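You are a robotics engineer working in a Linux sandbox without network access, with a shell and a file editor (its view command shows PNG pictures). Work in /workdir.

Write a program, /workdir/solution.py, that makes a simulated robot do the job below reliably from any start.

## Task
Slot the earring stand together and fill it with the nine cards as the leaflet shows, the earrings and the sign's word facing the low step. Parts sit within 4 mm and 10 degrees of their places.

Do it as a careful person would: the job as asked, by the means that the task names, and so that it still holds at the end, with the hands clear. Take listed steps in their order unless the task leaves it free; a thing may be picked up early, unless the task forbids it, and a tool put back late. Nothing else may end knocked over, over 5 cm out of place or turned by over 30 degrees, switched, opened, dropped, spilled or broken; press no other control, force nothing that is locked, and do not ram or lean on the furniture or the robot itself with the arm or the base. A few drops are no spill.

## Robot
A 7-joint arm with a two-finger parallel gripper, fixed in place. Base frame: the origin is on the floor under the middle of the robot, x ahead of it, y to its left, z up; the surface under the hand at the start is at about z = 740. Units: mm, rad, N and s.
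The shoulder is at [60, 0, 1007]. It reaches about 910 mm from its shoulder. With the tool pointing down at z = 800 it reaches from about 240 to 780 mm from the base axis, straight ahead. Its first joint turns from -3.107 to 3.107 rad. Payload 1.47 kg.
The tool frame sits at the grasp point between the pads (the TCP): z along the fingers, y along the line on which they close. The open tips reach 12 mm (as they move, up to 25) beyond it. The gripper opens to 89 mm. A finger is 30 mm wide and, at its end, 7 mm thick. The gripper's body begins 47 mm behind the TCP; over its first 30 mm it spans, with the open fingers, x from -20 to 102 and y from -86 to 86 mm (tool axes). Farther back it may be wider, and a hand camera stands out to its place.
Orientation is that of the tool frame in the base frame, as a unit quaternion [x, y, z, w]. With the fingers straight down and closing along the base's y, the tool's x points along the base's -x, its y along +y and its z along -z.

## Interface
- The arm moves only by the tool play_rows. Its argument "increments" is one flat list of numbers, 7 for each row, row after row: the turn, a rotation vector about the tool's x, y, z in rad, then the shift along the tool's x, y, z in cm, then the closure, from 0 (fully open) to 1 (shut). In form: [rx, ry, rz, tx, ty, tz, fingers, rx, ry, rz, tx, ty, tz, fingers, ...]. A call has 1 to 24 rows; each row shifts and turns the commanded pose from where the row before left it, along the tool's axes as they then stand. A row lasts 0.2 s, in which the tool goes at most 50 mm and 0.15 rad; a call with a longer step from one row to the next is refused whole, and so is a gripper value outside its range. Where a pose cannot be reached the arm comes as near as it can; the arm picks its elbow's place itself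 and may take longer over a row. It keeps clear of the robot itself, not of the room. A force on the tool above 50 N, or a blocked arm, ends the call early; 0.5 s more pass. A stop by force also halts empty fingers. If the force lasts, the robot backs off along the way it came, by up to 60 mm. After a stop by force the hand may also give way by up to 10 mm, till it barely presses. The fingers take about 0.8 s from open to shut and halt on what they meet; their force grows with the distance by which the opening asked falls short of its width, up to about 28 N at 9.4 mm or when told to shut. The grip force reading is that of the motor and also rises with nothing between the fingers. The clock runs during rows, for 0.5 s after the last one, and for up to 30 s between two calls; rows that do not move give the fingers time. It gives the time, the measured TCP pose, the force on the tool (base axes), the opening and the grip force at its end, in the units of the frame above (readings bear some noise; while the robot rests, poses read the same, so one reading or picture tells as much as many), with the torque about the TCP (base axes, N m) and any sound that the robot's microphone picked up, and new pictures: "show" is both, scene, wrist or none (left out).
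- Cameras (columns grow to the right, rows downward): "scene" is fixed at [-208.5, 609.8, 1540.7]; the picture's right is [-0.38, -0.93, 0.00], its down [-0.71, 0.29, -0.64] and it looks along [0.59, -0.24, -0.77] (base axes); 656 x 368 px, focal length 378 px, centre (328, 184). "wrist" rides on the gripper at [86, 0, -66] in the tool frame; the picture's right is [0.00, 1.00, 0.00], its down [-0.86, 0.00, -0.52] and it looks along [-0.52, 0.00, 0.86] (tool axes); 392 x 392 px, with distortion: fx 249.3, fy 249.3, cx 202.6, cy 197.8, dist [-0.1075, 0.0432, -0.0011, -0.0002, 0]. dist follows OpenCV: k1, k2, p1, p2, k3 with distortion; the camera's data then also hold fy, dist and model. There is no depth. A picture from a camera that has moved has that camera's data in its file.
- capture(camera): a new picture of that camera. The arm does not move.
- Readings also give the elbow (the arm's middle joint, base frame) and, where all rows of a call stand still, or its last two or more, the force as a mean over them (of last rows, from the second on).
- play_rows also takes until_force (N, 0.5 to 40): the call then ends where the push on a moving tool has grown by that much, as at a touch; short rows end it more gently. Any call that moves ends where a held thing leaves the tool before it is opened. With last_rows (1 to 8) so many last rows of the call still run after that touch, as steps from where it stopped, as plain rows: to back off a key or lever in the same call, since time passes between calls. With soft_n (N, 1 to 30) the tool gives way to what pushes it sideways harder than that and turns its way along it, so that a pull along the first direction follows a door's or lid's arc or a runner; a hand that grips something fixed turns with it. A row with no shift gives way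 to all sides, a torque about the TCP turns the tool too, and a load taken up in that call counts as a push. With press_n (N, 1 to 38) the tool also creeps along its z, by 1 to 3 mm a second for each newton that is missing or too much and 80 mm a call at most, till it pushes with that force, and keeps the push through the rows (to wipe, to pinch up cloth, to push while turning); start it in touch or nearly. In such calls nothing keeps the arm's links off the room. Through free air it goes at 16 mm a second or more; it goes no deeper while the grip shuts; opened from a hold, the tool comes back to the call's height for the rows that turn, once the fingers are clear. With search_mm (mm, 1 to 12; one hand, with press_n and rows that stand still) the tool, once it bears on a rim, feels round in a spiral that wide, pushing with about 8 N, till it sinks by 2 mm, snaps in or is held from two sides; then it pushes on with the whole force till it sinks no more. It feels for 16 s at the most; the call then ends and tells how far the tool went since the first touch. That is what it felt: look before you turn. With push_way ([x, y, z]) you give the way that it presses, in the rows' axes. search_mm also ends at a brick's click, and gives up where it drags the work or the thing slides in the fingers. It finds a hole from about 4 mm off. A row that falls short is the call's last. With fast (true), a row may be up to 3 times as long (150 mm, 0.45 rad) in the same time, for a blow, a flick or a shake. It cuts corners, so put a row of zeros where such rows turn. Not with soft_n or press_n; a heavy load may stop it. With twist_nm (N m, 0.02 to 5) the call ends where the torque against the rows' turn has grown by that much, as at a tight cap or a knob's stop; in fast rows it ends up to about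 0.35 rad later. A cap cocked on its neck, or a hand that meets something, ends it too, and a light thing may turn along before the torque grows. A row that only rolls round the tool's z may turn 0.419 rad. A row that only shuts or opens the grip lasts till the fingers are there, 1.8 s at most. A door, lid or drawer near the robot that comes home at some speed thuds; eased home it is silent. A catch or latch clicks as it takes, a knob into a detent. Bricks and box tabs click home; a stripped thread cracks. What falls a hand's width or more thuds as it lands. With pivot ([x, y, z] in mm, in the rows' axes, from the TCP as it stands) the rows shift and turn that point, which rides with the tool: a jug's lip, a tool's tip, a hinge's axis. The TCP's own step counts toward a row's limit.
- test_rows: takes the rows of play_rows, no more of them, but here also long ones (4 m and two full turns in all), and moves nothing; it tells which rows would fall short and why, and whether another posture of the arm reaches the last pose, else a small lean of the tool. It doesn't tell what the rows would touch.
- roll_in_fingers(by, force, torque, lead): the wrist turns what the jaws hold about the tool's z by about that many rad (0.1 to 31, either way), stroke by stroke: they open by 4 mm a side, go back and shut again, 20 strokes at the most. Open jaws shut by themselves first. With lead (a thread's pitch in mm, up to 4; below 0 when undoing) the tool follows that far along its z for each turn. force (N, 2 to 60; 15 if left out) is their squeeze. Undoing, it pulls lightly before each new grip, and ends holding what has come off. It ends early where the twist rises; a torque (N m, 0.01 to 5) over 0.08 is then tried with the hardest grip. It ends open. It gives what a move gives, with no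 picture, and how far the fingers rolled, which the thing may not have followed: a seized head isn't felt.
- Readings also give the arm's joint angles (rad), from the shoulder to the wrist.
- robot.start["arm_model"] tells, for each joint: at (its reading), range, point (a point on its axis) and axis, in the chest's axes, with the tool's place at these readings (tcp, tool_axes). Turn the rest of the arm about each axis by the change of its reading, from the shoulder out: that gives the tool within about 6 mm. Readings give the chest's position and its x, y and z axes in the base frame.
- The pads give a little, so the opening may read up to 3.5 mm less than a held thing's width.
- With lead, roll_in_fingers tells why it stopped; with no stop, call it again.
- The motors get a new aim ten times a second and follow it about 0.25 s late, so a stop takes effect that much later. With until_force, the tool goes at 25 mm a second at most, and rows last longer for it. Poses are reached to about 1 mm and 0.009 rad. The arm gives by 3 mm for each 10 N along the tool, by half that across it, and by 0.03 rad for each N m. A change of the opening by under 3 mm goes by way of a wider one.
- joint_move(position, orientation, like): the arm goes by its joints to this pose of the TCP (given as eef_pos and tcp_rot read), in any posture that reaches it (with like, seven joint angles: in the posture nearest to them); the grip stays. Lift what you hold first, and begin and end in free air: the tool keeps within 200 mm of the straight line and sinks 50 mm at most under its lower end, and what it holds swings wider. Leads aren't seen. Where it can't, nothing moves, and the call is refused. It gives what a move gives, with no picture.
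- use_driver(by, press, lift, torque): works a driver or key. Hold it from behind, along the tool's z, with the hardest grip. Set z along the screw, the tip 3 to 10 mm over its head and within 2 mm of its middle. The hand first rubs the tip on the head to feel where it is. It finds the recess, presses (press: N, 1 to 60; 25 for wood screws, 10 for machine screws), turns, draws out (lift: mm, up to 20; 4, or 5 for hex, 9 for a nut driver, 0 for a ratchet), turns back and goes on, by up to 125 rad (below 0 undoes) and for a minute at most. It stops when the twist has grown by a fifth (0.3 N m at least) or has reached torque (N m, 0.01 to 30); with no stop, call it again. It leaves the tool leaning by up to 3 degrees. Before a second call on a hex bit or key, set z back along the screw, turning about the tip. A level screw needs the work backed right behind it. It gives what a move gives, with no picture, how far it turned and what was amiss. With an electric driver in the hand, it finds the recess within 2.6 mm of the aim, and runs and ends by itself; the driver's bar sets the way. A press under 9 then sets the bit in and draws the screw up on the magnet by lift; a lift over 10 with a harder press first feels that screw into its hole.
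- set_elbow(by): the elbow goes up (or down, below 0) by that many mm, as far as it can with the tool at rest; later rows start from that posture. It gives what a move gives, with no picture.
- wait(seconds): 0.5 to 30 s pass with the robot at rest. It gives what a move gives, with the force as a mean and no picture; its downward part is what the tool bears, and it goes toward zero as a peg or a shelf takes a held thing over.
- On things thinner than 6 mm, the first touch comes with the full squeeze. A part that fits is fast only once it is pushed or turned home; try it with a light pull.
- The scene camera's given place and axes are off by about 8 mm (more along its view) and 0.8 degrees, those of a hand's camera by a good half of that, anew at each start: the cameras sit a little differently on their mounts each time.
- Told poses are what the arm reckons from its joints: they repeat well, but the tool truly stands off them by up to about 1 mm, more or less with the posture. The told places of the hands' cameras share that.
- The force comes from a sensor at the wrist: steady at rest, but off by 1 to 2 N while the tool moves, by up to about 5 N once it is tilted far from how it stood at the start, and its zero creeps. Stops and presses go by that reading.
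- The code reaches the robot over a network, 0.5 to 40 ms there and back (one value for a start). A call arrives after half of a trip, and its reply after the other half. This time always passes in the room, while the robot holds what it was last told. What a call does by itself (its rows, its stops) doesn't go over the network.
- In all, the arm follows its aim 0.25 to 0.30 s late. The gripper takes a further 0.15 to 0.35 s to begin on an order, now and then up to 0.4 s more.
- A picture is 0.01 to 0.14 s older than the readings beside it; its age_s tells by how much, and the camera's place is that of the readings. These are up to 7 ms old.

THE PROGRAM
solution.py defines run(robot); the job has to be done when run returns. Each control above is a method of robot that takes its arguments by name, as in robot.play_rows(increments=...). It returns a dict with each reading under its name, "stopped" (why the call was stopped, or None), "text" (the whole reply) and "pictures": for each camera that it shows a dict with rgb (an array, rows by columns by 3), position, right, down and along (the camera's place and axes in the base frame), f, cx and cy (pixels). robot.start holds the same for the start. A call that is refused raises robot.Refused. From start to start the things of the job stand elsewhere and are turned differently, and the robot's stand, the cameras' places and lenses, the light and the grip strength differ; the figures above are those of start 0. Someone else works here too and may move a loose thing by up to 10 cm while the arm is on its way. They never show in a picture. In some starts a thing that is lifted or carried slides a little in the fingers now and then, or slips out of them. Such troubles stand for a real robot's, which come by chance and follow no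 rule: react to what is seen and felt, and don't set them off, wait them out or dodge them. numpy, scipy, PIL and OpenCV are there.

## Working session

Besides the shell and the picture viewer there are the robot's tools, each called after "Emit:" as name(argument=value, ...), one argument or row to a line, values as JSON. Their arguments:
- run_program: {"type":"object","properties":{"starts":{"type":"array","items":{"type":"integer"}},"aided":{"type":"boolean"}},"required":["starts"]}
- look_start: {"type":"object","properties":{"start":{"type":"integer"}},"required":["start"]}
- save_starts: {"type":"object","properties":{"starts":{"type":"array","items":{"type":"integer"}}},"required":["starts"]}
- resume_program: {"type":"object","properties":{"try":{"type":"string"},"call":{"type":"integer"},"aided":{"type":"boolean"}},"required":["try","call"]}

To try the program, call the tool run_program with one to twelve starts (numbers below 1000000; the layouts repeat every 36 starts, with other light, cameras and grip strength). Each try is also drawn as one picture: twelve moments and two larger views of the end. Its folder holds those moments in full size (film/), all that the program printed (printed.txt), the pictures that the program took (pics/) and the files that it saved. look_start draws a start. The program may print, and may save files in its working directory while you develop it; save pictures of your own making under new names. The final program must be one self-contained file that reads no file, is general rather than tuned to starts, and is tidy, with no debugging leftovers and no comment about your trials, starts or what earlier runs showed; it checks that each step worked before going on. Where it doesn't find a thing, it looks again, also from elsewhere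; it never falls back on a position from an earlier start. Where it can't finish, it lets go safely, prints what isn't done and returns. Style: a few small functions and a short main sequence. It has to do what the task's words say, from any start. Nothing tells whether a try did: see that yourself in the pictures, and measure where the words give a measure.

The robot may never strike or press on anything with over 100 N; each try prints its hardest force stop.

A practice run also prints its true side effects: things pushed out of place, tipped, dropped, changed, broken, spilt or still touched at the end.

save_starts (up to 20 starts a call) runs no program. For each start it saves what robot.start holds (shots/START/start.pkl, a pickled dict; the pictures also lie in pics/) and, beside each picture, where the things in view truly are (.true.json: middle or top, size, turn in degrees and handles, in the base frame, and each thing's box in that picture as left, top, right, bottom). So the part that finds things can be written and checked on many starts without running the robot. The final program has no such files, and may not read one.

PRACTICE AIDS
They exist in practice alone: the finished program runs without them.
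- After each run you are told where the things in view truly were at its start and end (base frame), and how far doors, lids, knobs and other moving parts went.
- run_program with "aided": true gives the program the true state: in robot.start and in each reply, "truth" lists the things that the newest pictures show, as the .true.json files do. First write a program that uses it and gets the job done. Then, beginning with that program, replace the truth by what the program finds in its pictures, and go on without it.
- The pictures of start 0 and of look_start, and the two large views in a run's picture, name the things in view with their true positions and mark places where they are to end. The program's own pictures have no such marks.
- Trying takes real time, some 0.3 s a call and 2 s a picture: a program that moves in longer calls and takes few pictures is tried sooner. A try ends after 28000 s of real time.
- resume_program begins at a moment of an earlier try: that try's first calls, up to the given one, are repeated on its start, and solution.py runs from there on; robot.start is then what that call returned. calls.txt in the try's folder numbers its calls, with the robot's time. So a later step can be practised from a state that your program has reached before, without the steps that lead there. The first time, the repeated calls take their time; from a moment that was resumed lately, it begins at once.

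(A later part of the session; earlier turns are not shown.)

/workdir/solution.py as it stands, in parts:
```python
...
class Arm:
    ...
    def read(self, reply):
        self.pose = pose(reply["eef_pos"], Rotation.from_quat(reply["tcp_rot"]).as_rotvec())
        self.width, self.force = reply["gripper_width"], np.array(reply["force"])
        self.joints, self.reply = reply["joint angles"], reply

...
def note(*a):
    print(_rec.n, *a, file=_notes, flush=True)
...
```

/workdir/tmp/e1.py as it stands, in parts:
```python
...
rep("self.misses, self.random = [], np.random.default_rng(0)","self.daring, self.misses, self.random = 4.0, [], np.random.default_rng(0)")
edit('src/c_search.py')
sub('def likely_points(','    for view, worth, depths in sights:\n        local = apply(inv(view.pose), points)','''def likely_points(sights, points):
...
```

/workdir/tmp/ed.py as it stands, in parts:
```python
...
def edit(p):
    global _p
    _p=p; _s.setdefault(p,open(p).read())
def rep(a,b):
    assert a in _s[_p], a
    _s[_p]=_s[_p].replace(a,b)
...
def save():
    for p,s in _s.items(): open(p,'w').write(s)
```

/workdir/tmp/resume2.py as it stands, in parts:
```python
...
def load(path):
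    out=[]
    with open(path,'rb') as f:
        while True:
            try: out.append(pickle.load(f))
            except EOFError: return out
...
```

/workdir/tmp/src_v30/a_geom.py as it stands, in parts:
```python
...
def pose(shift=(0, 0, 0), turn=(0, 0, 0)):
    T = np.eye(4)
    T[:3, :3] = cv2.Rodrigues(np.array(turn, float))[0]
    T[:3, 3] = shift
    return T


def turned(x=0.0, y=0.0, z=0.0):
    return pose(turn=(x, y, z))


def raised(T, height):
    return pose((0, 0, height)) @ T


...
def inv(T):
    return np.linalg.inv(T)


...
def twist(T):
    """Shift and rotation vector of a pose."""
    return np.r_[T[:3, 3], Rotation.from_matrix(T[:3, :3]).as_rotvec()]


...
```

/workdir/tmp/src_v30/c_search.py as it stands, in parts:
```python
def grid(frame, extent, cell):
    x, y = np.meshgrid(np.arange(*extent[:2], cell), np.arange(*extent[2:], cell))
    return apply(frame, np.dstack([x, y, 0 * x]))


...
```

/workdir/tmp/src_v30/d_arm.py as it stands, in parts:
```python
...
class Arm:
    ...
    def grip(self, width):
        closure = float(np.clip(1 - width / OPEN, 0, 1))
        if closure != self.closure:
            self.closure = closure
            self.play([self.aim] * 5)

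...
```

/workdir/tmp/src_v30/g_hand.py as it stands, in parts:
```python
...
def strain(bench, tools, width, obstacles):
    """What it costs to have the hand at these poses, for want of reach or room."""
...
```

```bash
cd /workdir && cat src/f_survey.py
```

```text
# ---------------------------------------------------------------- finding the parts

WORK_AREA = (-440, 500, -260, 190)


def lay_out(bench, board):
    """Expect the parts in the board's holders."""
    bench.board.pose = board
    bench.sign.pose = board @ pose((*SIGN_HOLDER, 0))
    for side, (x, y) in zip(bench.sides, SIDE_HOLDERS):
        side.pose = board @ pose((x, y, 14), (0, 0, np.pi / 2))
    for card, (x, y) in zip(bench.cards, CARD_HOLDERS):
        card.pose = board @ pose((x, y + 0.4, 6), (0.14, 0, 0))


def find_board(bench):
    scene = View(bench.arm.robot.start["pictures"]["scene"])
    for x, guess in itertools.product((20, -60, 100), board_guesses([scene], TABLE + BOARD_THICKNESS)):
        lay_out(bench, guess)
        view = bench.look_from(bench.over(x, -30, 260, 180, 0.3))
        bench.mat = mat_colour(view, guess)
        place, = bench.places([view], walnut, (220, 160), 18, (-270, 270, -220, 200), 1, solids_of([]))
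        T, score = fit(BASE, place, [view], solids_of([]), (5, 5, 8, 0.012, 0.012, 0.025))
        if score > SEEN:
            bench.base.pose = raised(levelled(T), place[2, 3] - T[2, 3])
            lay_out(bench, raised(bench.base.pose, -18))
            return view
    raise Trouble("the board was not found")


def find_mount(bench, views):
    """Work out how the camera really sits on the hand, from its pictures of the board and the base."""
    sightings = []
    for view, part in itertools.product(views, (bench.board, bench.base)):
        blocks = bench.others(part, bench.board)
        T, score = fit(part.shape, part.pose, [view], blocks, (8, 8, 8, 0.012, 0.012, 0.015))
        sightings += [(part, view, T, blocks)] * int(score > 0.55)
    mount, (board, bench.base.pose) = calibrate(sightings, [bench.board, bench.base])
    lay_out(bench, board)
    for view in views:
        view.pose = view.told @ mount
    bench.arm.mount = mount @ centring(views)
    note("mount", (twist(mount) * K).round(2), (twist(bench.arm.mount) * K).round(2), len(sightings))


def name_cards(bench, above):
    fronts = [bench.look_from(bench.over(-250, y - 20, 105, 255, -0.2)) for y in (-150, -95, -40)]
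    for card in bench.cards:
        bench.refit(card, [above] + fronts, (1, 1, 1, 0.04, 0.005, 0.01))
    table = [[likeness(other.name, card.pose, [fronts[i // 3]], bench.mat, bench.others(card))
              for i, card in enumerate(bench.cards)] for other in bench.cards]
    poses = [bench.cards[i].pose for i in linear_sum_assignment(table, maximize=True)[1]]
    note("cards", linear_sum_assignment(table, maximize=True)[1], np.max(table, 1).round(2))
    for card, T in zip(bench.cards, poses):
        card.pose = T


def upper_face(T):
    """The quarter turns about its x that bring a lying part's frame nearest to upright."""
    return int(np.rint(np.arctan2(-T[2, 1], T[2, 2]) / (np.pi / 2))) % 4


def settled(bench, T):
    """A rail that lies well within the mat lies flat on it."""
    x, y, z = apply(inv(bench.board.pose), T[:3, 3])
    face = turned(x=upper_face(T) * np.pi / 2)
    if abs(x) < 350 and abs(y + 25) < 145 and z < 15 and abs(T[2, 0]) < 0.04:
        return levelled(T @ face) @ inv(face)
    return T


def fit_rail(bench, guess, views, blocks):
    rolls = [guess @ turned(x=roll) for roll in np.arange(8) * np.pi / 4]
    T, score = best_fit(RAIL, rolls, views, blocks, (8, 3, 5, 0.15, 0.03, 0.025))
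    return settled(bench, T), score


def walnut_share(bench, T, views, blocks):
    """How much of a rail's length at T shows walnut; nothing if other things fill that place."""
    if clearance(solids(T, RAIL.boxes), blocks) < -5:
        return 0.0
    strip = ground_map(views, raised(T @ turned(x=upper_face(T) * np.pi / 2), 4), (-90, 91, -6, 7), 12,
                       lambda view: walnut(*log_colours(view, bench.mat)), blocks)
    return np.sum(strip > 0.15) / max(np.sum(strip >= 0), 8)


def find_rails(bench, views, heights=(12,)):
    """Give the rails whose place isn't known the likeliest places in the pictures."""
    for rail in [rail for rail in bench.rails if rail.pose is None]:
        blocks = bench.others()
        places = [raised(T, -5) for height in heights
                  for T in bench.places(views, walnut, (200, 24), height, WORK_AREA, 2, blocks)]
        found = [fit_rail(bench, T, views, blocks) for T in places
                 if clearance(solids(T, RAIL.boxes), solids_of(bench.rails)) > -8]
        found = [(score * walnut_share(bench, T, views, blocks), T) for T, score in found]
        merit, T = max(found, key=lambda f: f[0], default=(0, None))
        note("rail", round(merit, 2))
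        rail.pose = T if merit > 0.25 else None


def inspect_rail(bench, rail):
    """Look at a rail from both of its sides to see which way up it lies."""
    across = levelled(rail.pose)[:3, 1]
    bench.arm.grip(OPEN)
    views = [bench.look_at(rail.pose[:3, 3], (0, 0, 1) + side * across, 210) for side in (0.45, -0.45)]
    T, score = fit_rail(bench, rail.pose, views, bench.others(rail))
    note("inspect", round(score, 2), (twist(inv(rail.pose) @ T) * K).round(1), upper_face(T))
    rail.pose = T if score > SEEN and walnut_share(bench, T, views, bench.others(rail)) > 0.8 else None


def see_stand(bench, views, guesses, sigma):
    """Move the base and what is seated on it to where the pictures show them."""
    stand = [part for part in bench.parts if part.seated]
    frame = [part for part in stand if part.shape is not CARD]
    T, score = best_fit(joined(frame), guesses, views, bench.others(*frame), sigma)
    if score > SEEN:
        moved = T @ inv(bench.base.pose)
        for part in stand:
            part.pose = moved @ part.pose
    return score > SEEN


def find_stand(bench):
    """Search for a base that is no longer where it was."""
    for stop in [(20, -40, 330, 180, 0.4), (0, -80, 330, 90, 0.3), (100, -40, 330, 150, 0.3)]:
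        view = bench.look_from(bench.over(*stop))
        places = bench.places([view], walnut, (220, 160), 18, (-270, 270, -220, 200), 3, solids_of([]))
        places = [T @ turned(z=np.pi * (T[:3, 0] @ bench.base.pose[:3, 0] < 0)) for T in places]
        if see_stand(bench, [view], places + [levelled(bench.base.pose)], (8, 8, 1, 0.002, 0.002, 0.05)):
            return
    raise Trouble("the stand was not found")


def survey(bench):
    bench.arm.grip(0)
    views = [find_board(bench)]
    for stop in [(270, -40, 260, 180, 0.5), (330, -80, 260, 110, 0.4), (0, -50, 140, 90, 0.15),
                 (40, -20, 130, 180, 0.5), (-60, -20, 130, 180, -0.25), (-230, -80, 200, 180, 0.4)]:
        views.append(bench.look_from(bench.over(*stop)))
    find_mount(bench, views)
    bench.arm.grip(OPEN)
    name_cards(bench, views[-1])
    bench.refit(bench.sign, views, (8, 1, 0.5, 0.01, 0.003, 0.01))
    for side in bench.sides:
        bench.refit(side, views, (1, 1, 0.5, 0.01, 0.005, 0.01))
    find_rails(bench, views[:3])


TINTS = {CARD: white, SIDE: birch, SIGN: green}


def sight(bench, part, view):
    """A view with the worth of its pixels in the search for a part, and the depths of what is known."""
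    board = bench.board.pose
    ground = (-354, 354, -174, 124, -12, 0.1) if part.shape is SIDE else (*WORK_AREA[:2], -222, 150, -20, -11.9)
    alike = [other for other in bench.parts if other.shape is part.shape] + [bench.board] * (part.shape is SIDE)
    depths = view.depths(np.r_[bench.others(part), solids(board, ROOM[:1]), view.fingers])
    unlike = view.depths(np.r_[bench.others(*alike), solids(board, [ground])])
    telling = cv2.erode(np.float32((unlike <= depths) & (depths < FAR)), np.ones((5, 5)))
    tint = TINTS[part.shape](*log_colours(view, bench.mat))
    return view, np.minimum(1.6 * tint - 0.6, telling).astype(np.float32), depths


def same_outline(shape, T):
    """The four poses at which a card or the sign fills the same rectangle."""
    over = pose((0, 0, shape.corners[:, 2].max()), (np.pi, 0, 0))
    return [T @ flip @ turned(z=angle) for flip in (np.eye(4), over) for angle in (0, np.pi)]


def near_face(bench, T):
    """The way that a flat part's face toward the robot looks."""
    return T[:3, 1] * np.sign(T[:3, 1] @ (bench.arm.shoulder - T[:3, 3]))


def read_sign(bench, T, views):
    """The pose of the sign with about the outline T, by its ends, its notches and its word."""
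    blocks = bench.others(bench.sign)
    views = views + [bench.look_at(apply(T, SIGN.middle), 0.9 * near_face(bench, T) + (0, 0, 1), 230)]
    slid = [P @ pose((x, 0, 0)) for P in same_outline(SIGN, T)[::2] for x in range(-80, 81, 8)]
    T, _ = best_fit(SIGN, slid, views, blocks, (4, 2.5, 2.5, 0.1, 0.01, 0.02), SIGN.middle)
    T, _ = best_fit(SIGN, same_outline(SIGN, T)[::2], views, blocks, (1, 1, 1, 0.05, 0.005, 0.005), SIGN.middle)
    return max((T, T @ turned(z=np.pi)), key=lambda P: lettering(SIGN, P, views, bench.mat, blocks))


def read_card(bench, sought, T, views):
    """Give the outline T to the card whose earrings it shows; a card's back is taken for the sought one."""
    seen, poses = (views, bench.mat, bench.others()), same_outline(CARD, T)
    table = np.array([[likeness(card.name, P, *seen) for P in poses] for card in bench.cards])
    best = np.argmax(table.max(1) + [0.1 * (card is sought) + 0.1 * (card.pose is None) for card in bench.cards])
    note("matches", bench.cards[best].name, table[best].round(2), table.max(1).round(1), np.round([lettering(CARD, P, *seen) for P in poses], 2))
    if table[best].max() < 0.3:
        sought.pose, sought.face_seen = max(poses, key=lambda P: P[2, 1]), False
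        return
    merits = table[best] * [(1 + 3 * lettering(CARD, P, *seen)) * (1 + 0.5 * P[2, 2] ** 3) for P in poses]
    card = bench.cards[best]
    card.forget()
    card.pose, card.face_seen = poses[np.argmax(merits)], True


def scatter(bench, near, reach, ruled_out=()):
    """Random points over the work area within reach of a point, none of them by those that are ruled out."""
    low, high = (np.clip(apply(inv(bench.board.pose), near)[:2] + side, WORK_AREA[::2], WORK_AREA[1::2])
                 for side in (-reach, reach))
    points = apply(bench.board.pose, bench.random.uniform((*low, -12), (*high, 180), (800000, 3)))
    for point in ruled_out:
        points = points[np.linalg.norm(points - point, axis=1) > 70]
    return np.resize(points, (40, 20000, 3))


def spot(bench, part, views, point):
    """Give a flat part the pose at which the pictures show its outline near the point. False if they don't."""
    shape, sights = part.shape, [sight(bench, part, view) for view in views]
    starts, _ = likely_points(sights, scatter(bench, point, 90))
    guesses = [cover(shape, sights, starts, bench.random) for _ in range(6 if shape is SIDE else 4)]
    sigma = np.r_[1, 1, 1, 0.8 / shape.levers] * (1 if shape is CARD else 2.5)
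    T, score = best_fit(shape, guesses + [part.last_seen], views, bench.others(part), sigma, shape.middle)
    note("spot", part.name, round(score, 2), (twist(inv(bench.board.pose) @ T) * K).round())
    if score < {SIGN: 0.33, SIDE: SEEN, CARD: 0.5}[shape]:
        return False
    if shape is CARD:
        read_card(bench, part, T, views)
    else:
        part.pose = read_sign(bench, T, views) if shape is SIGN else T
    return True


def inspect(bench, part, point):
    """Look closely from several sides to see just how a part lies near that point. False if none does."""
    if part.shape is RAIL:
        return inspect_rail(bench, part)
    bench.arm.grip(OPEN)
    views = [bench.look_at(point, bench.board.pose[:3, :3] @ toward, 170 if part.shape is CARD else 270)
             for toward in ((0, 0.3, 1), (-0.5, -0.3, 1), (0.4, -0.55, 1))]
    part.forget()
    found = spot(bench, part, views, point)
    for other in bench.cards:
        if found and other.lost:
            spot(bench, other, views, point)
    return found


def see_board(bench, views):
    """Follow the board, with the loose parts on it, and the stand, if they have been nudged."""
    board, stand = bench.board.pose, levelled(bench.base.pose)
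    T, score = best_fit(BOARD, [board, raised(stand, board[2, 3] - stand[2, 3])], views, bench.others(bench.board),
                        (5, 5, 0.3, 0.001, 0.001, 0.012))
    moved = levelled(T) @ inv(board)
    note("board", round(score, 2), (twist(inv(board) @ T) * K).round(1))
    if score > SEEN and np.linalg.norm((T - board) @ (-250, -95, 0, 1)) > 2.5:
        for part in bench.parts:
            if part.pose is not None and not part.seated:
                part.pose = moved @ part.pose
    see_stand(bench, views, [stand, moved @ stand], NUDGED)


def find_again(bench, part):
    """Search for a part that is not where it was expected."""
    bench.arm.grip(OPEN)
    near = bench.base.pose[:3, 3] if part.last_seen is None else part.last_seen[:3, 3]
    (x, y, _), ruled_out = apply(inv(bench.board.pose), near), []
    views = [bench.look_from(bench.over(*stop))
             for stop in [(x, y - 90, 230, 240, 0), (x + 30, y - 20, 260, 180, 0.45)]]
    see_board(bench, views)
    for reach, stop in [(130, (x, y - 60, 260, 90, 0.45)), (300, (20, -40, 280, 180, 0.4)),
                        (900, (280, -60, 260, 150, 0.45)), (900, (-230, -60, 260, 180, 0.45))]:
        views.append(bench.look_from(bench.over(*stop)))
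        if part.shape is RAIL:
            find_rails(bench, views, (12, 30, 55, 85, 120))
        else:
            sights = [sight(bench, part, view) for view in views]
            points, votes = likely_points(sights, scatter(bench, near, reach, ruled_out))
            note("votes", round(votes, 2), apply(inv(bench.board.pose), points[0]).round())
            if votes > 0.2 and not inspect(bench, part, points[0]):
                ruled_out.append(points[0])
        if part.pose is not None:
            return
    raise Stuck("it was not found")
```

```bash
cd /workdir && cat src/g_hand.py
```

```text
# ---------------------------------------------------------------- handling

@dataclass
class Grip:
    """A way to hold a part. Its poses are the tool's in the part's frame.

    The fingers come from above to at, feel on till they press, shut, and go through lifts. The part
    then hangs as taken says; held is the same, or the deeper grip that it needs before it is seated.
    """
    cost: float
    above: np.ndarray
    at: np.ndarray
    lifts: list
    taken: np.ndarray
    held: np.ndarray
    thickness: float
    opening: float
    release: float
    retreat: np.ndarray
    press: float = 0.0
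    slanting: bool = False


def grips(spots, top, low, thickness, gaps, leans=(0,), hinge=0.0, face=np.eye(4), extra=0.0,
          pitches=np.arange(-5, 6) * 0.15):
    """Grips from above at spots along x, with the fingers from the height top down to low."""
    for x, side, pitch, lean, gap in itertools.product(spots, (0, np.pi), pitches, leans, gaps):
        corner = 16 * abs(np.sin(pitch))
        tool = pose((x, 0, low + corner), (0, 0, side)) @ DOWN @ turned(y=pitch) @ pose((0, 0, -fingertip(thickness)))
        leaning = pose((0, 0, hinge), (lean, 0, 0)) @ pose((0, 0, -hinge)) @ tool
        cost = extra + abs(x - spots[0]) / 60 + abs(pitch - 0.04) + 4 * abs(lean) + 0.3 * gaps.index(gap)
        if top - low - corner > 4:
            yield Grip(cost, face @ raised(leaning, top - low + 15), face @ leaning, [], face @ tool, face @ tool,
                       thickness, thickness + 2 * gap, thickness + 2 * gap, face[:3, 2] * 1.3 * (top - low + 15))


def rail_grips(T):
    along, leans, turns = (0, 18, -18, 36, -36, 54, -54, 78, -78, 100, -100), (0, 0.2, -0.2), upper_face(T)
    face = turned(x=turns * np.pi / 2)
    top, thickness = (12, 18) if turns % 2 else (9, 24)
    shallow = grips(along, top, top - 5.5, thickness, [4, 2], face=face, extra=0.4)
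    if turns == 0:
        low = min(-6 + 14 * abs(T[2, 1]), 0)
        return [*grips(along, top, low, thickness, [6, 3.5, 1.8], leans, low), *shallow]
    return [*grips(along, top, top - 9, thickness, [4, 2], leans, top - 9, face), *shallow]


def edge_pinches(grip, edge, width, length):
    """The grip for a part that lies: slanting fingers pinch its jutting edge and raise it till it lines up.

    The frame edge lies at the middle of that edge's underside, with z away from the part and y upward.
    """
    held, tip = inv(edge) @ grip.held, fingertip(grip.thickness)
    depth = -apply(held, [(-16, 0, tip), (16, 0, tip)])[:, 2].min()
    scoops = [(3.3, 1.2, 4), (5.5, 1.2, 4)]
    for deepest, slope, press in [*itertools.product((9, 6.5, 4), (0, 0.2, 0.4, 0.55, 0.7, 0.85, 1), [0]), *scoops]:
        shallow = raised(held, depth - deepest)
        x, _, z = apply(inv(shallow), np.outer(np.linspace(-0.35, 0.35, 15), (width, 0, 0))).T
        bite = np.minimum(tip - z, 16 - abs(x)).max()
        if bite < min(3.5, 0.8 * deepest):
            continue
        skewed = grip.thickness / np.cos(slope) + deepest * np.tan(slope)
        tool = turned(x=-slope) @ pose((0, (skewed - grip.thickness) / 2, 0)) @ shallow
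        lifts = [edge @ pose((0, length * np.sin(a), length * (np.cos(a) - 1))) @ tool for a in np.linspace(0, slope, 10)]
        risk = 1 if press else 3 * slope ** 2 / bite + (9 - bite) / 20
        yield replace(grip, cost=grip.cost + 0.3 + risk, opening=skewed + (4 if press else 6.5), press=press,
                      above=lifts[0] @ pose((0, 0, -deepest - 20)), at=lifts[0] @ pose((0, 0, -5.3 if press else 0)),
                      lifts=lifts, taken=edge @ shallow)


PINCHES = {SIDE: ([62], 35.5, 10), CARD: ([0], 16, 8), SIGN: ([0, 18, -18, 36, -36], 25, 10)}


def pinches(shape, T, turns=None):
    """Grips on the faces of a flat part: those that can seat it, or any at the edge so many quarter turns on."""
    face, half = turned(y=(turns or 0) * np.pi / 2), shape.plate[0, 3]
    x, _, z = apply(inv(face), shape.corners).T
    top, ends, lean = z.max(), x[z > z.max() - 1], (T @ face)[2, 1]
    spots, depth, gap = PINCHES[shape]
    spots = spots if turns is None else ends.mean() + np.array([0, 8, -8, 16, -16][:1 + int(np.ptp(ends) / 10)])
    leans = (0, 0.07, -0.07, 0.14, -0.14) if shape is SIGN else (0,)
    yield from grips(spots, top, top - depth, 2 * half, [gap, 3], leans, z.min() + 6, face)
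    if abs(lean) > 0.3 and shape is not SIDE:
        edge = face @ pose((ends.mean(), 0, top), (0, 0, np.pi * (lean < 0))) @ pose((0, -half, 0))
        for grip in grips(spots, top, top - depth, 2 * half, [3], face=face):
            yield from edge_pinches(grip, edge, np.ptp(ends), np.ptp(z))


EARRING_SPANS = {"disc": (36, 16), "drop": (33, 22), "bar": (28, 26)}


def earring_grips(card):
    """Grips on the earrings of a card that lies face up. The fingers never open as wide as the card."""
    width, length = EARRING_SPANS[card.name.split()[1]]
    face = pose((0, 0, 38 - length / 2), (np.pi / 2, 0, 0))
    return [*grips([0], 16, 1, length, [7, 4], face=face),
            *grips([0], 16, 1, width, [20.3 - width / 2], face=face @ turned(z=np.pi / 2), extra=width / 40)]


def flat_grips(part):
    """Grips from above on a flat part that lies."""
    shape, T = part.shape, part.pose
    face = turned(x=-np.sign(T[2, 1]) * np.pi / 2)
    if shape is CARD:
        return earring_grips(part) if T[2, 1] < 0 else []
    if shape is SIGN:
        lean = np.clip(np.arcsin(-(T @ face)[2, 1]), -0.4, 0.4)
        return list(grips((0, 25, -25, 50, -50, 75, -75, 96, -96), 14, -1.5 - 21 * abs(lean), 42, [8, 4], [lean],
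                          face=pose((0, 0, 21)) @ face, extra=-3 * abs(lean)))
    return [*grips([0], 14, -2, 72.5, [7], face=pose((-8, 0, 24.7)) @ face),
            *grips([0], 14, -2, 18, [8], face=pose((64.7, 0, 116)) @ face @ turned(z=np.pi / 2), extra=0.2),
            *grips([0], 14, -2, 27, [8, 4], face=pose((-69, 0, 13.5)) @ face, extra=0.8)]


def post_grips(T):
    """Slanting grips across the post of a side that lies, with which it can be turned upright."""
    face = pose((64.7, 0, 122), (0, 0, -np.sign(T[2, 1]) * np.pi / 2)) @ turned(y=-np.pi / 2)
    options = [grips((0, 12, -12), 6, low, 18, [8], face=face, extra=0.2 + low / 15, pitches=(0.9, 1.05))
               for low in (-15, -11)]
    return [replace(grip, slanting=True) for grip in itertools.chain(*options) if grip.held[2, 2] < 0]


EASY, HOVER, NO_PLAN = 1.5, 22.0, (7.0, None, None)
GIVE = 0.5  # The arm yields outward as it pushes down.
PROBES = [(0, 0), (0, 0), (1.6, 0), (-1.6, 0), (0, 0), (3.3, 0), (-3.3, 0), (0, 0), (0, 2), (0, -2), (6, 0), (-6, 0)]
DEPTH = {SIDE: 11.5, RAIL: 11, CARD: 9, SIGN: 24}
PLAY = {SIDE: (1.5, 1, 0.5, 0.012, 0.003, 0.008), RAIL: (3, 3, 1, 0.005, 0.005, 0.02),
        CARD: (0.7, 1, 0.5, 0.045, 0.004, 0.01), SIGN: (0.1, 1, 0.3, 0.02, 0.003, 0.008)}


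def target(part):
    """Where the part is to sit, by the parts that bear it."""
    left, right = (apply(s.pose @ inv(s.place) @ part.place, (x, 0, 0))
                   for s, x in ((part.supports[0], -SIDE_X), (part.supports[-1], SIDE_X)))
    return pose((left + right) / 2, (0, 0, np.arctan2(*(right - left)[1::-1])))


def strain(bench, tools, width, obstacles):
    """What it costs to have the hand at these poses, for want of reach or room."""
    spare = min(bench.arm.spare_reach(tool) for tool in tools)
    if spare < 4:
        return np.inf
    body = np.concatenate([solids(tool, BODY) for tool in tools])
    gap = min(bench.room(tools, width, obstacles, enough=3), clearance(body, obstacles, 8) - 5)
    return 0.02 * max(25 - spare, 0) + max(2.5 - gap, 0) if gap > -1.2 else np.inf


def plan(bench, options, start, goals, obstacles):
    """The cheapest of these grips and goals with room and reach at both ends, as (cost, grip, goal)."""
    best = NO_PLAN
    for grip in sorted(options, key=lambda g: g.cost):
        if grip.cost > best[0]:
            break
        taking = strain(bench, [start @ T for T in (grip.above, grip.at, *grip.lifts[-1:])], grip.opening, obstacles)
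        taking += 2 * max(np.arccos(-(start @ grip.at)[2, 2] * 0.999) - 0.7, 0)
        taking += 0.4 * sum(np.all(abs(twist(inv(miss) @ start @ grip.at)) < [12] * 3 + [0.35] * 3) for miss in bench.misses)
        for goal in goals * int(grip.cost + taking < best[0]):
            leaving = strain(bench, [goal @ grip.held, raised(goal @ grip.held, 30)], grip.release, obstacles)
            first, last = (bench.arm.heading(tool)[1] for tool in (start @ grip.at, goal @ grip.held))
            cost = grip.cost + max(taking, leaving) + 0.02 * abs(first - 0.3) + 0.04 * abs(last - first)
            best = min(best, (cost, grip, goal), key=lambda option: option[0])
    return best


def plan_seating(bench, part, start):
    """How to bring the part from the pose start to its seat."""
    if part.shape is RAIL:
        options = rail_grips(start) if upper_face(start) == 0 else []
    else:
        options = [grip for grip in pinches(part.shape, start) if part.shape is CARD or not grip.lifts]
    if part.shape is SIDE and abs(start[2, 1]) > 0.5:
        options += post_grips(start)
    return plan(bench, options, start, both_ways(part, target(part)), bench.obstacles(part))


def ease(bench, rail, obstacles):
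    """The cost of the best grip on a rail where it lies."""
    return plan(bench, rail_grips(rail.pose), rail.pose, [rail.pose], obstacles)[0]


def both_ways(part, goal):
    return [goal, goal @ turned(z=np.pi)] if part.shape is RAIL else [goal]


def lose(part, why):
    part.forget()
    raise Trouble(why)


def close_on(bench, part, grip, path):
    """Shut the fingers at the first of these poses, go through the others, and lift the part clear."""
    arm = bench.arm
    arm.grip(0)
    note("shut", arm.width, arm.force)
    arm.play(path[1:], until_force=12)
    note("gripped", part.name, arm.width, arm.force, arm.reply["gripper_force"], round(grip.cost, 2), len(path))
    off_centre = untwist(twist(inv(arm.pose) @ path[-1]) * (1, 0, 1, 0, 1, 0) * (len(path) == 1))
    bench.held, bench.grip, bench.hold, bench.origin = part, grip, off_centre @ inv(grip.taken), arm.pose
    earrings = part.shape is CARD and unit(grip.retreat)[2] < 0.9
    if not 0.5 * grip.thickness < arm.width < 1.2 * grip.thickness + (7 if earrings else 1.3):
        let_go(bench, part.pose)
        lose(part, "the fingers missed it")
    out = unit((arm.aim @ bench.hold)[:3, :3] @ grip.retreat)
    if not arm.move(pose(20 * out) @ arm.aim if out[2] > 0.9 else raised(arm.aim, 20), 4, until_force=15):
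        raise Trouble("it did not come free")


def see_face(bench, part):
    """Measure where an upright flat part stands, which a look along its edge doesn't tell."""
    front = near_face(bench, part.pose)
    for toward in (0.7 * front + (0, 0, 1), -0.5 * front + (0, 0, 1)):
        view = bench.look_at(apply(part.pose, part.shape.middle), toward, 230)
        if bench.refit(part, [view], (8, 1.5, 0.4, 0.015, 0.002, 0.015)):
            return
    lose(part, "it has been moved")


def pick(bench, part, grip):
    arm = bench.arm
    arm.grip(grip.opening)
    bench.misses.append(part.pose @ grip.at)
    bench.travel(arm.within_reach(part.pose @ grip.above))
    view = arm.look()
    seen = bench.refit(part, [view], PLAY[part.shape])
    if part.shape is RAIL and not (seen and walnut_share(bench, part.pose, [view], bench.others(part)) > 0.7):
        lose(part, "it has been moved")
    above, path = arm.within_reach(part.pose @ grip.above), [part.pose @ T for T in (grip.at, *grip.lifts)]
    arm.move(above)
    if not arm.move(path[0], 4, until_force=5) and np.linalg.norm((arm.pose - path[0])[:3, 3]) > 3:
        arm.move(above)
        lose(part, "the fingers met something")
    if grip.press:
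        arm.press(grip.press)
        path = [pose((arm.aim - path[1])[:3, 3]) @ T for T in path]
    close_on(bench, part, grip, path)
    bench.misses.pop()


def free_spots(bench, shape):
    """Level frames on the mat and on the base where there may be room to put a part down."""
    on_mat = [(245, -70)] if shape is SIDE else [(262, -100), (0, -135)]
    return [bench.board.pose @ pose((x, y, 0)) for x, y in on_mat] + [bench.base.pose @ pose((20, 0, 0))]


def footings(bench, part):
    """Poses at which a flat part can stand on its bottom edge, facing as it does in its place."""
    upright = raised(pose(-part.place[:3, 3]) @ part.place, -part.shape.corners[:, 2].min())
    return vacant([spot @ upright for spot in free_spots(bench, part.shape)], part.shape, bench.obstacles(part))


def square_up(bench):
    """Stand the held flat part on its bottom edge, so that it can be gripped afresh."""
    arm, part, grip, obstacles = bench.arm, bench.held, bench.grip, bench.obstacles(bench.held)
    stands = footings(bench, part)
    if not stands:
        return
    stand = min(stands, key=lambda T: strain(bench, [T @ grip.held, raised(T @ grip.held, 30)], grip.release, obstacles))
    bench.travel(raised(stand @ inv(bench.hold), HOVER + 5))
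    arm.move(raised(stand @ inv(bench.hold), -8), 3, until_force=2.5)
    note("squared", (arm.pose @ bench.hold - stand)[:3, 3].round(1))
    if part.shape is CARD:
        arm.grip(grip.thickness + 5)
        arm.move(stand @ grip.held, 3, until_force=3)
        close_on(bench, part, replace(grip, taken=grip.held, lifts=[]), [stand @ grip.held])
    else:
        let_go(bench, stand)
        see_face(bench, part)
        take(bench, part)


def see_hold(bench, view):
    """Measure how far a held rail or side has slid or swung. Cards and the sign show too little."""
    part = bench.held
    if part.shape is RAIL:
        shape, sigma = RAIL, (1.2, 0.4, 1.5, 0.003, 0.008, 0.003)
    elif bench.grip.slanting:
        shape, sigma = SIDE, (0.5, 1.5, 2, 0.025, 0.008, 0.015)
    elif part.shape is SIDE:
        shape, sigma = SIDE_FOOT, (0.3, 0.2, 0.3, 0.001, 0.008, 0.001)
    else:
        return
    pads = pose(apply(inv(bench.hold), (0, 0, 15)))
    options = [view], bench.others(part), sigma, pads[:3, 3]
    firm, firm_score = fit(shape, part.pose, *options)
    swings = [raised(part.pose, -sag) @ pads @ turned(y=0.02 * k) @ inv(pads)
              for k in range(-5, 6) for sag in ((0, 5) if part.shape is RAIL else (0,))]
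    slid, slid_score = best_fit(shape, swings, *options)
    note("hold", part.name, round(firm_score, 2), round(slid_score, 2), (twist(inv(part.pose) @ (slid if slid_score > firm_score + 0.1 else firm)) * K).round(1))
    bench.hold = inv(bench.arm.pose) @ (slid if slid_score > firm_score + 0.1 else firm)


def line_up(bench, part):
    """Hold the part over its place and measure both. Gives the tool's pose that seats it."""
    for _ in range(4):
        above = raised(target(part) @ inv(bench.hold), DEPTH[part.shape] + HOVER)
        if np.linalg.norm((above - bench.arm.aim)[:2, 3]) > 15:
            bench.travel(above)
        else:
            bench.arm.move(above, 5)
        view = bench.arm.look()
        see_hold(bench, view)
        if not see_stand(bench, [view], [levelled(bench.base.pose)], NUDGED):
            find_stand(bench)
            continue
        for support in part.supports:
            bench.refit(support, [view], (0.4, 0.4, 0.3, 0.005, 0.002, 0.003))
        home = target(part) @ inv(bench.hold)
        if np.linalg.norm((home - above)[:2, 3]) < 8:
            return home
    raise Trouble("it could not be lined up")


def push_home(arm, home):
    """Go down gently, giving way to the slot's bevel, until the part bears. Gives how far short it stays."""
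    unloaded, short, start = arm.force, np.inf, arm.aim
    for force in (4, 4, 5, 5, 6, 6):
        arm.play([start] + arm.line(start, raised(home, -2.5), 1.5) + [raised(home, -2.5)], until_force=force)
        before, short = short, arm.pose[2, 3] - home[2, 3]
        aside = (arm.force - unloaded) * (1, 1, 0)
        note("   push", round(short, 1), (home[:3, :3].T @ aside).round(1))
        if short < 2 or short > before - 0.5 and np.linalg.norm(aside) < 0.35:
            break
        home = pose(0.7 * aside / max(np.linalg.norm(aside), 0.5)) @ home
        start = raised(home, short + 0.5)
    return short


def let_go(bench, rest):
    """Open the fingers and draw them off the part, which is then expected at the pose rest."""
    arm, part, grip = bench.arm, bench.held, bench.grip
    back = (arm.aim @ bench.hold)[:3, :3] @ grip.retreat
    arm.grip(grip.release)
    bench.held, part.pose = None, rest
    arm.move(arm.within_reach(pose(back) @ arm.aim), 8)


def insert(bench, part):
    """Feel the part into its slot. After a miss it may have slid in the fingers, so it is gripped afresh."""
    arm = bench.arm
    for count, offset in enumerate(PROBES):
        if bench.grip.lifts or count % 3 == 1 and part.shape is not RAIL and not bench.grip.slanting:
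            square_up(bench)
        home = line_up(bench, part)
        home = pose(target(part)[:3, :2] @ offset + GIVE * unit((arm.shoulder - home[:3, 3]) * (1, 1, 0))) @ home
        above = raised(home, DEPTH[part.shape] + HOVER)
        arm.move(raised(above, 5 - HOVER), 4, until_force=4)
        short = push_home(arm, home)
        note("inserted", part.name, offset, round(short, 1), arm.force)
        if arm.width < 0.5 * bench.grip.thickness:
            raise Trouble("it slipped out")
        if short < 4:
            return let_go(bench, target(part))
        arm.move(raised(arm.aim, above[2, 3] - arm.aim[2, 3]), 4)
    raise Trouble("it did not go in")


def misfit(part, T):
    """How far a part at T is from sitting in its place, at its ends."""
    tilt = abs(T[2, 0]) + (T[2, 2] < 0.97)
    return np.linalg.norm((T - target(part))[:3, 3]) + part.shape.corners[:, 0].max() * tilt


def looks_seated(bench, part, view):
    leans = (0.16, 0.08, 0, -0.14) if part.shape is CARD else (0,)
    T, score = best_fit(part.shape, [target(part) @ turned(x=lean) for lean in leans], [view],
                        bench.others(part), (0.7, 0.7, 1.5, 0.02, 0.012, 0.006))
    note("check", part.name, round(score, 2), (twist(inv(target(part)) @ T) * K).round(1))
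    return score > SEEN and misfit(part, T) < 3.5


def check_seats(bench, parts):
    """See from the front, and if need be from its left and right, which of these parts sit in their places."""
    middle = np.mean([apply(target(part), part.shape.middle) for part in parts], 0)
    aside = -np.sign(parts[0].place[0, 3]) if parts[0].shape is SIDE else 0
    for part in parts:
        part.pose = target(part) @ turned(x=0.16 * (part.shape is CARD))
    for toward in ((0.6 * aside, -0.5, 1), (-0.4, -0.3, 1), (0.4, -0.6, 1)):
        view = bench.look_at(middle, bench.base.pose[:3, :3] @ toward, 230)
        if not see_stand(bench, [view], [levelled(bench.base.pose)], NUDGED):
            find_stand(bench)
        for part in parts:
            part.seated = looks_seated(bench, part, view)
        parts = [part for part in parts if not part.seated]
        if not parts:
            return True
    for part in parts:
        part.forget()
    return False


def rail_moves(bench, rail):
    """Grips and goals that stand a rail upright on a free spot, or tip it toward that."""
    turns = upper_face(rail.pose)
    roll = (0, -0.62, -2.0, 0.62)[turns]
    lowest = 12 * abs(np.sin(roll)) + 9 * abs(np.cos(roll))
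    spots = [(x, y) for x in (245, 0, 130) for y in (-125, -70, -150, -100, -45)]
    for drop, (x, y) in itertools.product((0.5, 6, 12, 20) if turns else (0.5,), spots):
        goals = [T @ turned(x=roll) for T in both_ways(rail, bench.board.pose @ pose((x, y, lowest + drop)))]
        if clearance(solids(goals[0], RAIL.boxes), bench.others(rail, bench.board)) > 22:
            yield rail_grips(rail.pose), goals


def vacant(poses, shape, obstacles, gaps=(50, 25, 6)):
    """The poses that leave the widest of these gaps round the shape."""
    for gap in gaps:
        roomy = [T for T in poses if clearance(solids(raised(T, gap), shape.boxes), obstacles, gap) > gap - 1]
        if roomy:
            break
    return roomy


def round_spots(bench, shape, attitude):
    """Poses of the shape in that attitude on the free spots, at all headings."""
    corners = apply(attitude, shape.corners)
    foot = np.r_[(corners.min(0) + corners.max(0))[:2] / 2, corners[:, 2].min()]
    return [spot @ turned(z=k * np.pi / 4) @ pose(-foot) @ attitude for spot in free_spots(bench, shape) for k in range(8)]


def on_ledges(bench, part):
    """Poses at which a flat part lies with its top out over a ledge: the base, the board, or the sides' holders."""
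    shape, board = part.shape, bench.board.pose
    if shape is SIDE:
        ledges = [bench.base.pose @ turned(z=turn) @ pose((0, -out, 0)) for turn, out in ((0, 160), (0.8, 180), (1.57, 190), (-0.8, 180))]
    elif shape is SIGN:
        ledges = [board @ pose((245, y, 14)) for y in (0, 50)]
    else:
        ledges = [board @ pose((x, y - 78, 14)) for x, y in SIDE_HOLDERS]
    lying = (pose((0, 0, shape.plate[0, 3]), (np.pi / 2, 0, 0)) @ turned(z=np.pi * (part.pose[2, 1] < 0))
             @ pose((0, 0, -shape.corners[:, 2].max())))
    elsewhere = [ledge @ lying for ledge in ledges if np.linalg.norm(ledge @ lying - part.pose) > 12]
    return vacant(elsewhere, shape, bench.obstacles(part), [4])


def dearer(options, extra):
    return [replace(grip, cost=grip.cost + extra) for grip in options]


def plate_moves(bench, part):
    """Grips and goals for a fallen flat part: stand it up, lay it over a ledge, or else flat and face up."""
    shape, obstacles = part.shape, bench.obstacles(part)
    ledges = on_ledges(bench, part) if part.face_seen and abs(part.pose[2, 1]) > 0.5 else []
    if shape is SIDE:
        ledges = [T for T in ledges if plan_seating(bench, part, T)[0] < 2]
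    if shape is SIGN and part.pose[2, 2] < 0.95:
        yield pinches(shape, part.pose), footings(bench, part)
    yield dearer(flat_grips(part), 1), ledges
    flat = vacant(round_spots(bench, shape, turned(x=-np.pi / 2)), shape, obstacles)
    lean, risk = {SIDE: (0.45, 2.4), CARD: (0.75, 1.2), SIGN: (0.95, 1.2)}[shape]
    for turns in (0, 2, 1, 3, 0.5, 1.5, 2.5, 3.5):
        face = turned(y=turns * np.pi / 2)
        hinge = face @ pose((0, 0, apply(inv(face), shape.corners)[:, 2].min()))
        tipped = hinge @ turned(x=lean) @ inv(hinge)
        yield dearer(pinches(shape, part.pose, turns), risk), [T @ tipped for T in flat]


def plan_move(bench, part):
    """How to lay a part down so that it is easier to take, as (cost, grip, goal)."""
    best = NO_PLAN
    for options, goals in (rail_moves if part.shape is RAIL else plate_moves)(bench, part):
        best = min(best, plan(bench, options, part.pose, goals, bench.obstacles(part)), key=lambda option: option[0])
        if best[0] < (0.9 if part.shape is RAIL else EASY):
            break
    return best


def move(bench, part, grip, goal):
    """Lay a part down at the goal and see how it has come to lie."""
    note("move", part.name, round(grip.cost, 2), grip.thickness, len(grip.lifts), (twist(inv(bench.board.pose) @ goal) * K).round())
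    pick(bench, part, grip)
    bench.travel(raised(goal @ inv(bench.hold), 15))
    bench.arm.move(raised(goal @ inv(bench.hold), -5 if grip.lifts else -1.5), 2, until_force=2.5)
    let_go(bench, raised(goal, bench.board.pose[2, 3] + 10 - goal[2, 3]) if part.shape is RAIL else goal)
    part.last_seen = goal
    inspect(bench, part, apply(goal, part.shape.middle))


def free_rails(bench):
    """Move the rails that the sides would shut in."""
    for rail in bench.rails:
        now = bench.obstacles(rail, *bench.sides)
        later = np.concatenate([now] + [solids(target(side), SIDE.boxes) for side in bench.sides])
        if ease(bench, rail, later) > max(ease(bench, rail, now) + 0.3, 0.8):
            _, grip, goal = plan_move(bench, rail)
            if grip:
                move(bench, rail, grip, goal)


def choose_rail(bench, rail):
    """Of the loose rails, take the handiest one for this seat."""
    loose = [other for other in bench.rails if other.pose is not None and not other.seated]
    handiest = min(loose, key=lambda other: upper_face(other.pose) % 2 + ease(bench, other, bench.obstacles(other)))
    rail.pose, handiest.pose = handiest.pose, rail.pose
    if rail.last_seen is not None or rail.pose[2, 2] < 1 - 1e-9:
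        rail.last_seen = rail.pose
        inspect_rail(bench, rail)


def choose_side(bench):
    """Keep the nearer slot for a side that has fallen: the slanting hand may not reach the other."""
    near, far = sorted(bench.sides, key=lambda side: bench.arm.stretch(target(side)))
    if not near.seated and far.pose[2, 2] < 0.8 < near.pose[2, 2]:
        near.pose, far.pose = far.pose, near.pose
        near.last_seen, far.last_seen = far.last_seen, near.last_seen


def make_ready(bench, part):
    """Lay the part anew until it can be brought to its seat. Gives the grip and the goal for that."""
    least, possible, _ = plan_seating(bench, part, target(part))
    for moves in range(4 if possible else 0):
        if part.pose is None:
            raise Trouble("it was not seen")
        cost, grip, goal = plan_seating(bench, part, part.pose) if part.face_seen else NO_PLAN
        cost = cost - least - 0.6 * moves if grip else np.inf
        move_cost, move_grip, move_goal = plan_move(bench, part) if cost > EASY - 0.3 else NO_PLAN
        waits = clearance(solids(part.pose, part.shape.boxes), solids_of(bench.rails), 20) == 20
        if not (grip or move_grip) or waits and min(cost, move_cost - EASY) > bench.daring:
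            break
        if cost < move_cost + 0.2:
            return grip, goal
        move(bench, part, move_grip, move_goal)
    raise Stuck("there is no room to grip it")


def take(bench, part):
    """Pick the part up in a grip that can seat it. A rail may go in either way round."""
    grip, goal = make_ready(bench, part)
    pick(bench, part, grip)
    flip = inv(target(part)) @ goal
    bench.grip, bench.hold = replace(grip, held=flip @ grip.held), bench.hold @ flip


def recover(bench):
    """Leave the hand empty and clear: put back what it still holds."""
    arm, part = bench.arm, bench.held
    if part and arm.width > 1:
        arm.play(bench.route(raised(bench.origin, HOVER), 20))
        arm.move(bench.origin, 3, until_force=4)
        arm.grip(arm.width + 10)
    if part:
        part.pose, bench.held = arm.pose @ bench.hold, None
        part.forget()
    arm.move(arm.within_reach(raised(arm.aim, 45)), 10)


def put_in(bench, part):
    if part.pose is not None and part.last_seen is not None and part.shape is not RAIL:
        inspect(bench, part, apply(part.pose, part.shape.middle))
    for needed in bench.sides + bench.rails if part.shape is SIDE else [part]:
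        if needed.pose is None:
            find_again(bench, needed)
    if part.shape is SIDE:
        choose_side(bench)
        free_rails(bench)
    if misfit(part, part.pose) > 3:
        carry_in(bench, part)
    if not check_seats(bench, [part]):
        raise Trouble("it does not sit in its place")


def carry_in(bench, part):
    if part.shape is RAIL:
        choose_rail(bench, part)
    loose = solids_of([other for other in bench.parts[2:] if other is not part and not other.seated])
    if min(clearance(solids(raised(target(part), z), part.shape.boxes), loose) for z in (0, HOVER)) < 0:
        raise Stuck("something lies in its place")
    if part.shape is SIGN and part.last_seen is None:
        see_face(bench, part)
    take(bench, part)
    insert(bench, part)


def place(bench, part):
    """Put a part in, with further tries if that goes wrong."""
    for _ in range(3):
        try:
            return put_in(bench, part)
        except Trouble as trouble:
            print(f"{part.name}: {trouble}")
            recover(bench)
            if isinstance(trouble, Stuck):
                return


def complete(bench, step):
    """Do one of the leaflet's steps. A part that is hard to get at waits till the others have made room."""
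    for daring, part in itertools.product((1.2, 2.2, 3.5, 7), step):
        bench.daring = daring
        if not part.seated and all(support.seated for support in part.supports):
            place(bench, part)
    if not all(part.seated for part in step):
        raise Trouble("The work can't go on.")


def run(robot):
    bench = Bench(robot)
    try:
        survey(bench)
        for step in (bench.sides, *([rail] for rail in bench.rails), bench.cards, [bench.sign]):
            complete(bench, step)
        if not check_seats(bench, bench.parts[:1:-1]):
            complete(bench, bench.parts[2:])
    except Trouble as trouble:
        print(trouble)
    recover(bench)
    missing = [part.name for part in bench.parts[2:] if not part.seated]
    print("Not done: " + ", ".join(missing) if missing else "The stand is complete.")
```

```bash
cd /workdir && grep -v '^\s*note(' <(cat src/*.py) | awk 'length>118{print length": "NR": "$0}' | cut -c1-170; ls shots | tr '\n' ' '; python - <<'E'
import json,glob
f=sorted(glob.glob('shots/900/pics/*true.json'))[0]
d=json.load(open(f)); 
print(f, type(d)); 
x=d if isinstance(d,list) else d.get('things',d)
for t in x[:40]: print({k:v for k,v in t.items() if k in('name',)} , [k for k in t if k not in ('name','centre','size','box','tilt','turn')])
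E
```

```text
122: 1239:         lifts = [edge @ pose((0, length * np.sin(a), length * (np.cos(a) - 1))) @ tool for a in np.linspace(0, slope, 10)]
125: 1331:         taking += 0.4 * sum(np.all(abs(twist(inv(miss) @ start @ grip.at)) < [12] * 3 + [0.35] * 3) for miss in bench.misses)
121: 1430:     stand = min(stands, key=lambda T: strain(bench, [T @ grip.held, raised(T @ grip.held, 30)], grip.release, obstacles))
123: 1584:     return [spot @ turned(z=k * np.pi / 4) @ pose(-foot) @ attitude for spot in free_spots(bench, shape) for k in range(8)]
138: 1591:         ledges = [bench.base.pose @ turned(z=turn) @ pose((0, -out, 0)) for turn, out in ((0, 160), (0.8, 180), (1.57, 190), (-0.8, 180))]
0 1 10 11 12 13 14 15 16 17 18 19 2 20 21 22 23 24 25 26 27 28 29 3 30 31 32 33 34 35 4 5 6 7 8 9 900 901 902 903 904 905 906 907 908 909 910 911 912 913 914 915 916 917 918 919 shots/900/pics/000_scene.true.json <class 'dict'>
{'name': 'stepped side'} ['yaw', 'foot_top_z']
{'name': 'stepped side'} ['yaw', 'foot_top_z']
{'name': 'slotted rail'} ['yaw', 'foot_top_z']
{'name': 'red disc earring card'} ['yaw', 'foot_top_z']
{'name': 'teal disc earring card'} ['yaw', 'foot_top_z']
{'name': 'yellow disc earring card'} ['yaw', 'foot_top_z']
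{'name': 'slotted rail'} ['yaw', 'foot_top_z']
{'name': 'teal drop earring card'} ['yaw', 'foot_top_z']
{'name': 'yellow drop earring card'} ['yaw', 'foot_top_z']
{'name': 'red drop earring card'} ['yaw', 'foot_top_z']
{'name': 'slotted rail'} ['yaw', 'foot_top_z']
{'name': 'yellow bar earring card'} ['yaw', 'foot_top_z']
{'name': 'red bar earring card'} ['yaw', 'foot_top_z']
{'name': 'teal bar earring card'} ['yaw', 'foot_top_z']
{'name': 'earrings sign'} ['yaw', 'foot_top_z']
{'name': 'earring stand base'} ['yaw', 'foot_top_z']
```

```bash
cd /workdir && cat > tmp/unused.py <<'E'
import ast,sys,collections,re
src=open(sys.argv[1]).read()
tree=ast.parse(src)
names=collections.Counter(re.findall(r'[A-Za-z_]\w*',src))
for n in ast.walk(tree):
    if isinstance(n,(ast.FunctionDef,ast.ClassDef)) and names[n.name]<2: print('unused def',n.name)
    if isinstance(n,ast.FunctionDef):
        st={x.id for x in ast.walk(n) if isinstance(x,ast.Name) and isinstance(x.ctx,ast.Store)}|{a.arg for a in n.args.args}
        ld={x.id for x in ast.walk(n) if isinstance(x,ast.Name) and isinstance(x.ctx,ast.Load)}
        u=st-ld-{'_','self'}
        if u: print('unused in',n.name,u)
for n in tree.body:
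    if isinstance(n,ast.Assign):
        for x in ast.walk(n):
            if isinstance(x,ast.Name) and isinstance(x.ctx,ast.Store) and names[x.id]<2: print('unused const',x.id)
at={x.attr for x in ast.walk(tree) if isinstance(x,ast.Attribute) and isinstance(x.ctx,ast.Store)}
al={x.attr for x in ast.walk(tree) if isinstance(x,ast.Attribute) and isinstance(x.ctx,ast.Load)}
print('unused attrs',at-al)
import builtins
defined={x.id for x in ast.walk(tree) if isinstance(x,ast.Name) and isinstance(x.ctx,ast.Store)}|{n.name for n in ast.walk(tree) if isinstance(n,(ast.FunctionDef,ast.ClassDef))}|{a.arg for a in ast.walk(tree) if isinstance(a,ast.arg)}|set(dir(builtins))|{(a.asname or a.name) for a in ast.walk(tree) if isinstance(a,ast.alias)}
print('undefined',{x.id for x in ast.walk(tree) if isinstance(x,ast.Name)}-defined)
print(sum(isinstance(n,ast.FunctionDef) for n in ast.walk(tree)),'functions; longest',sorted(((n.end_lineno-n.lineno+1,n.name) for n in ast.walk(tree) if isinstance(n,ast.FunctionDef)))[-5:])
E
cat > tmp/final.sh <<'E'
cd /workdir; cat src/*.py | grep -v '^\s*note(' > solution.py; python tmp/unused.py solution.py; wc solution.py
E
sh tmp/final.sh; cat tmp/sum.sh; cat tmp/brief.sh; cat tmp/ed.py
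```

```text
unused in ink {'b', 'r'}
unused def run
unused attrs set()
undefined {'trouble'}
170 functions; longest [(19, 'calibrate'), (19, 'line_up'), (19, 'pick'), (21, 'edge_pinches'), (21, 'find_again')]
 1773 11273 83997 solution.py
# short summary of the runs given
for d in "$@"; do echo "== $d"; grep -E "TROUBLE|#" $d/notes.txt | grep -v "push on the tool" | cut -c1-170 | head -8
grep "inserted" $d/notes.txt | awk '{for(i=1;i<=NF;i++) if($i ~ /\)$/) {v=$(i+1)}; if (v>2.2) print}' | cut -c1-100 | head -6
grep " hold " $d/notes.txt | awk '$6>$5+0.1' | cut -c1-100 | head -4
grep " check " $d/notes.txt | sed 's/\[/ /' | awk '{for(i=1;i<=NF;i++) if($i ~ /^0\.[0-9]+$/) {v=$i; break}; if (v<0.53) print}' | cut -c1-100 | head -4
done
grep -h "SLIP\|TROUBLE\|RECOVERED\| move \| true \|gripped\|squared\|#" $1/notes.txt | awk -v a=${2:-0} -v b=${3:-99999} '$1>=a && $1<=b' | sed 's/np.float64//; s/array//; s/  */ /g; s/\.0\([],]\)/\1/g; s/\.\([], ]\)/\1/g; s/out of reach, approached as far as the arm can: row [0-9]* //; s/(1 is at.*//; s/\(gripped [a-z ]*[0-9.]*\) \[[^]]*\] [0-9.]*/\1/; s/; the commanded.*//' | grep -v "gripped.* 0.[0-9]* 1$" | cut -c1-110
import atexit
_s={}
def edit(p):
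    global _p
    _p=p; _s.setdefault(p,open(p).read())
def rep(a,b):
    assert a in _s[_p], a
    _s[_p]=_s[_p].replace(a,b)
def sub(a,b,new):
    s=_s[_p]; i=s.index(a); j=s.index(b,i) if b else len(s); _s[_p]=s[:i]+new+s[j:]
def save():
    for p,s in _s.items(): open(p,'w').write(s)
```

```bash
cd /workdir && cat > tmp/e60.py <<'E'
exec(open('tmp/ed.py').read())
edit('src/g_hand.py')
rep("""        lifts = [edge @ pose((0, length * np.sin(a), length * (np.cos(a) - 1))) @ tool for a in np.linspace(0, slope, 10)]
""","""        lifts = [edge @ pose((0, length * np.sin(angle), length * (np.cos(angle) - 1))) @ tool
                 for angle in np.linspace(0, slope, 10)]
""")
rep("""        taking += 0.4 * sum(np.all(abs(twist(inv(miss) @ start @ grip.at)) < [12] * 3 + [0.35] * 3) for miss in bench.misses)
""","""        taking += 0.4 * times_missed(bench, start @ grip.at)
""")
rep("""def plan(bench, options,""",'''def times_missed(bench, tool):
    """How often a grip has failed with the tool at about this pose."""
    return sum(np.all(abs(twist(inv(miss) @ tool)) < [12] * 3 + [0.35] * 3) for miss in bench.misses)


def plan(bench, options,''')
rep("""    stand = min(stands, key=lambda T: strain(bench, [T @ grip.held, raised(T @ grip.held, 30)], grip.release, obstacles))
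""","""    stand = min(stands, key=lambda T: strain_of_leaving(bench, grip, T, obstacles))
""")
rep("""            leaving = strain(bench, [goal @ grip.held, raised(goal @ grip.held, 30)], grip.release, obstacles)
""","""            leaving = strain_of_leaving(bench, grip, goal, obstacles)
""")
rep("""def times_missed(""",'''def strain_of_leaving(bench, grip, goal, obstacles):
    return strain(bench, [goal @ grip.held, raised(goal @ grip.held, 30)], grip.release, obstacles)


def times_missed(''')
rep("""    return [spot @ turned(z=k * np.pi / 4) @ pose(-foot) @ attitude for spot in free_spots(bench, shape) for k in range(8)]
""","""    return [spot @ turned(z=k * np.pi / 4) @ pose(-foot) @ attitude
            for spot in free_spots(bench, shape) for k in range(8)]
""")
rep("""        ledges = [bench.base.pose @ turned(z=turn) @ pose((0, -out, 0)) for turn, out in ((0, 160), (0.8, 180), (1.57, 190), (-0.8, 180))]
""","""        ledges = [bench.base.pose @ turned(z=turn) @ pose((0, -out, 0))
                  for turn, out in ((0, 160), (0.8, 180), (1.57, 190), (-0.8, 180))]
""")
rep("its top out over a ledge: the base, the board, or the sides' holders.","its top out over a ledge: the base or the sides' holders.")
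rep("# ---------------------------------------------------------------- handling","# ---------------------------------------------------------------- choosing a grip")
rep("""def lose(part, why):""","""# ---------------------------------------------------------------- picking up and seating

def lose(part, why):""")
rep("""def rail_moves(bench, rail):""","""# ---------------------------------------------------------------- laying an awkward part anew

def rail_moves(bench, rail):""")
rep("""def recover(bench):""","""# ---------------------------------------------------------------- the job

def recover(bench):""")
edit('src/c_search.py')
rep("def grid(frame","# ---------------------------------------------------------------- searching by colour\n\ndef grid(frame")
save()
E
python tmp/e60.py && sh tmp/final.sh && sh tmp/build.sh && python - <<'E'
import json
d=json.load(open('/workdir/shots/900/pics/000_scene.true.json'))
print({k:(v if k!='things' else len(v)) for k,v in d.items()})
E
```

```text
unused in ink {'b', 'r'}
unused def run
unused attrs set()
undefined {'trouble'}
172 functions; longest [(19, 'calibrate'), (19, 'line_up'), (19, 'pick'), (21, 'find_again'), (22, 'edge_pinches')]
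 1793 11318 84620 solution.py
{'time_s': 0.0, 'things': 16}
```

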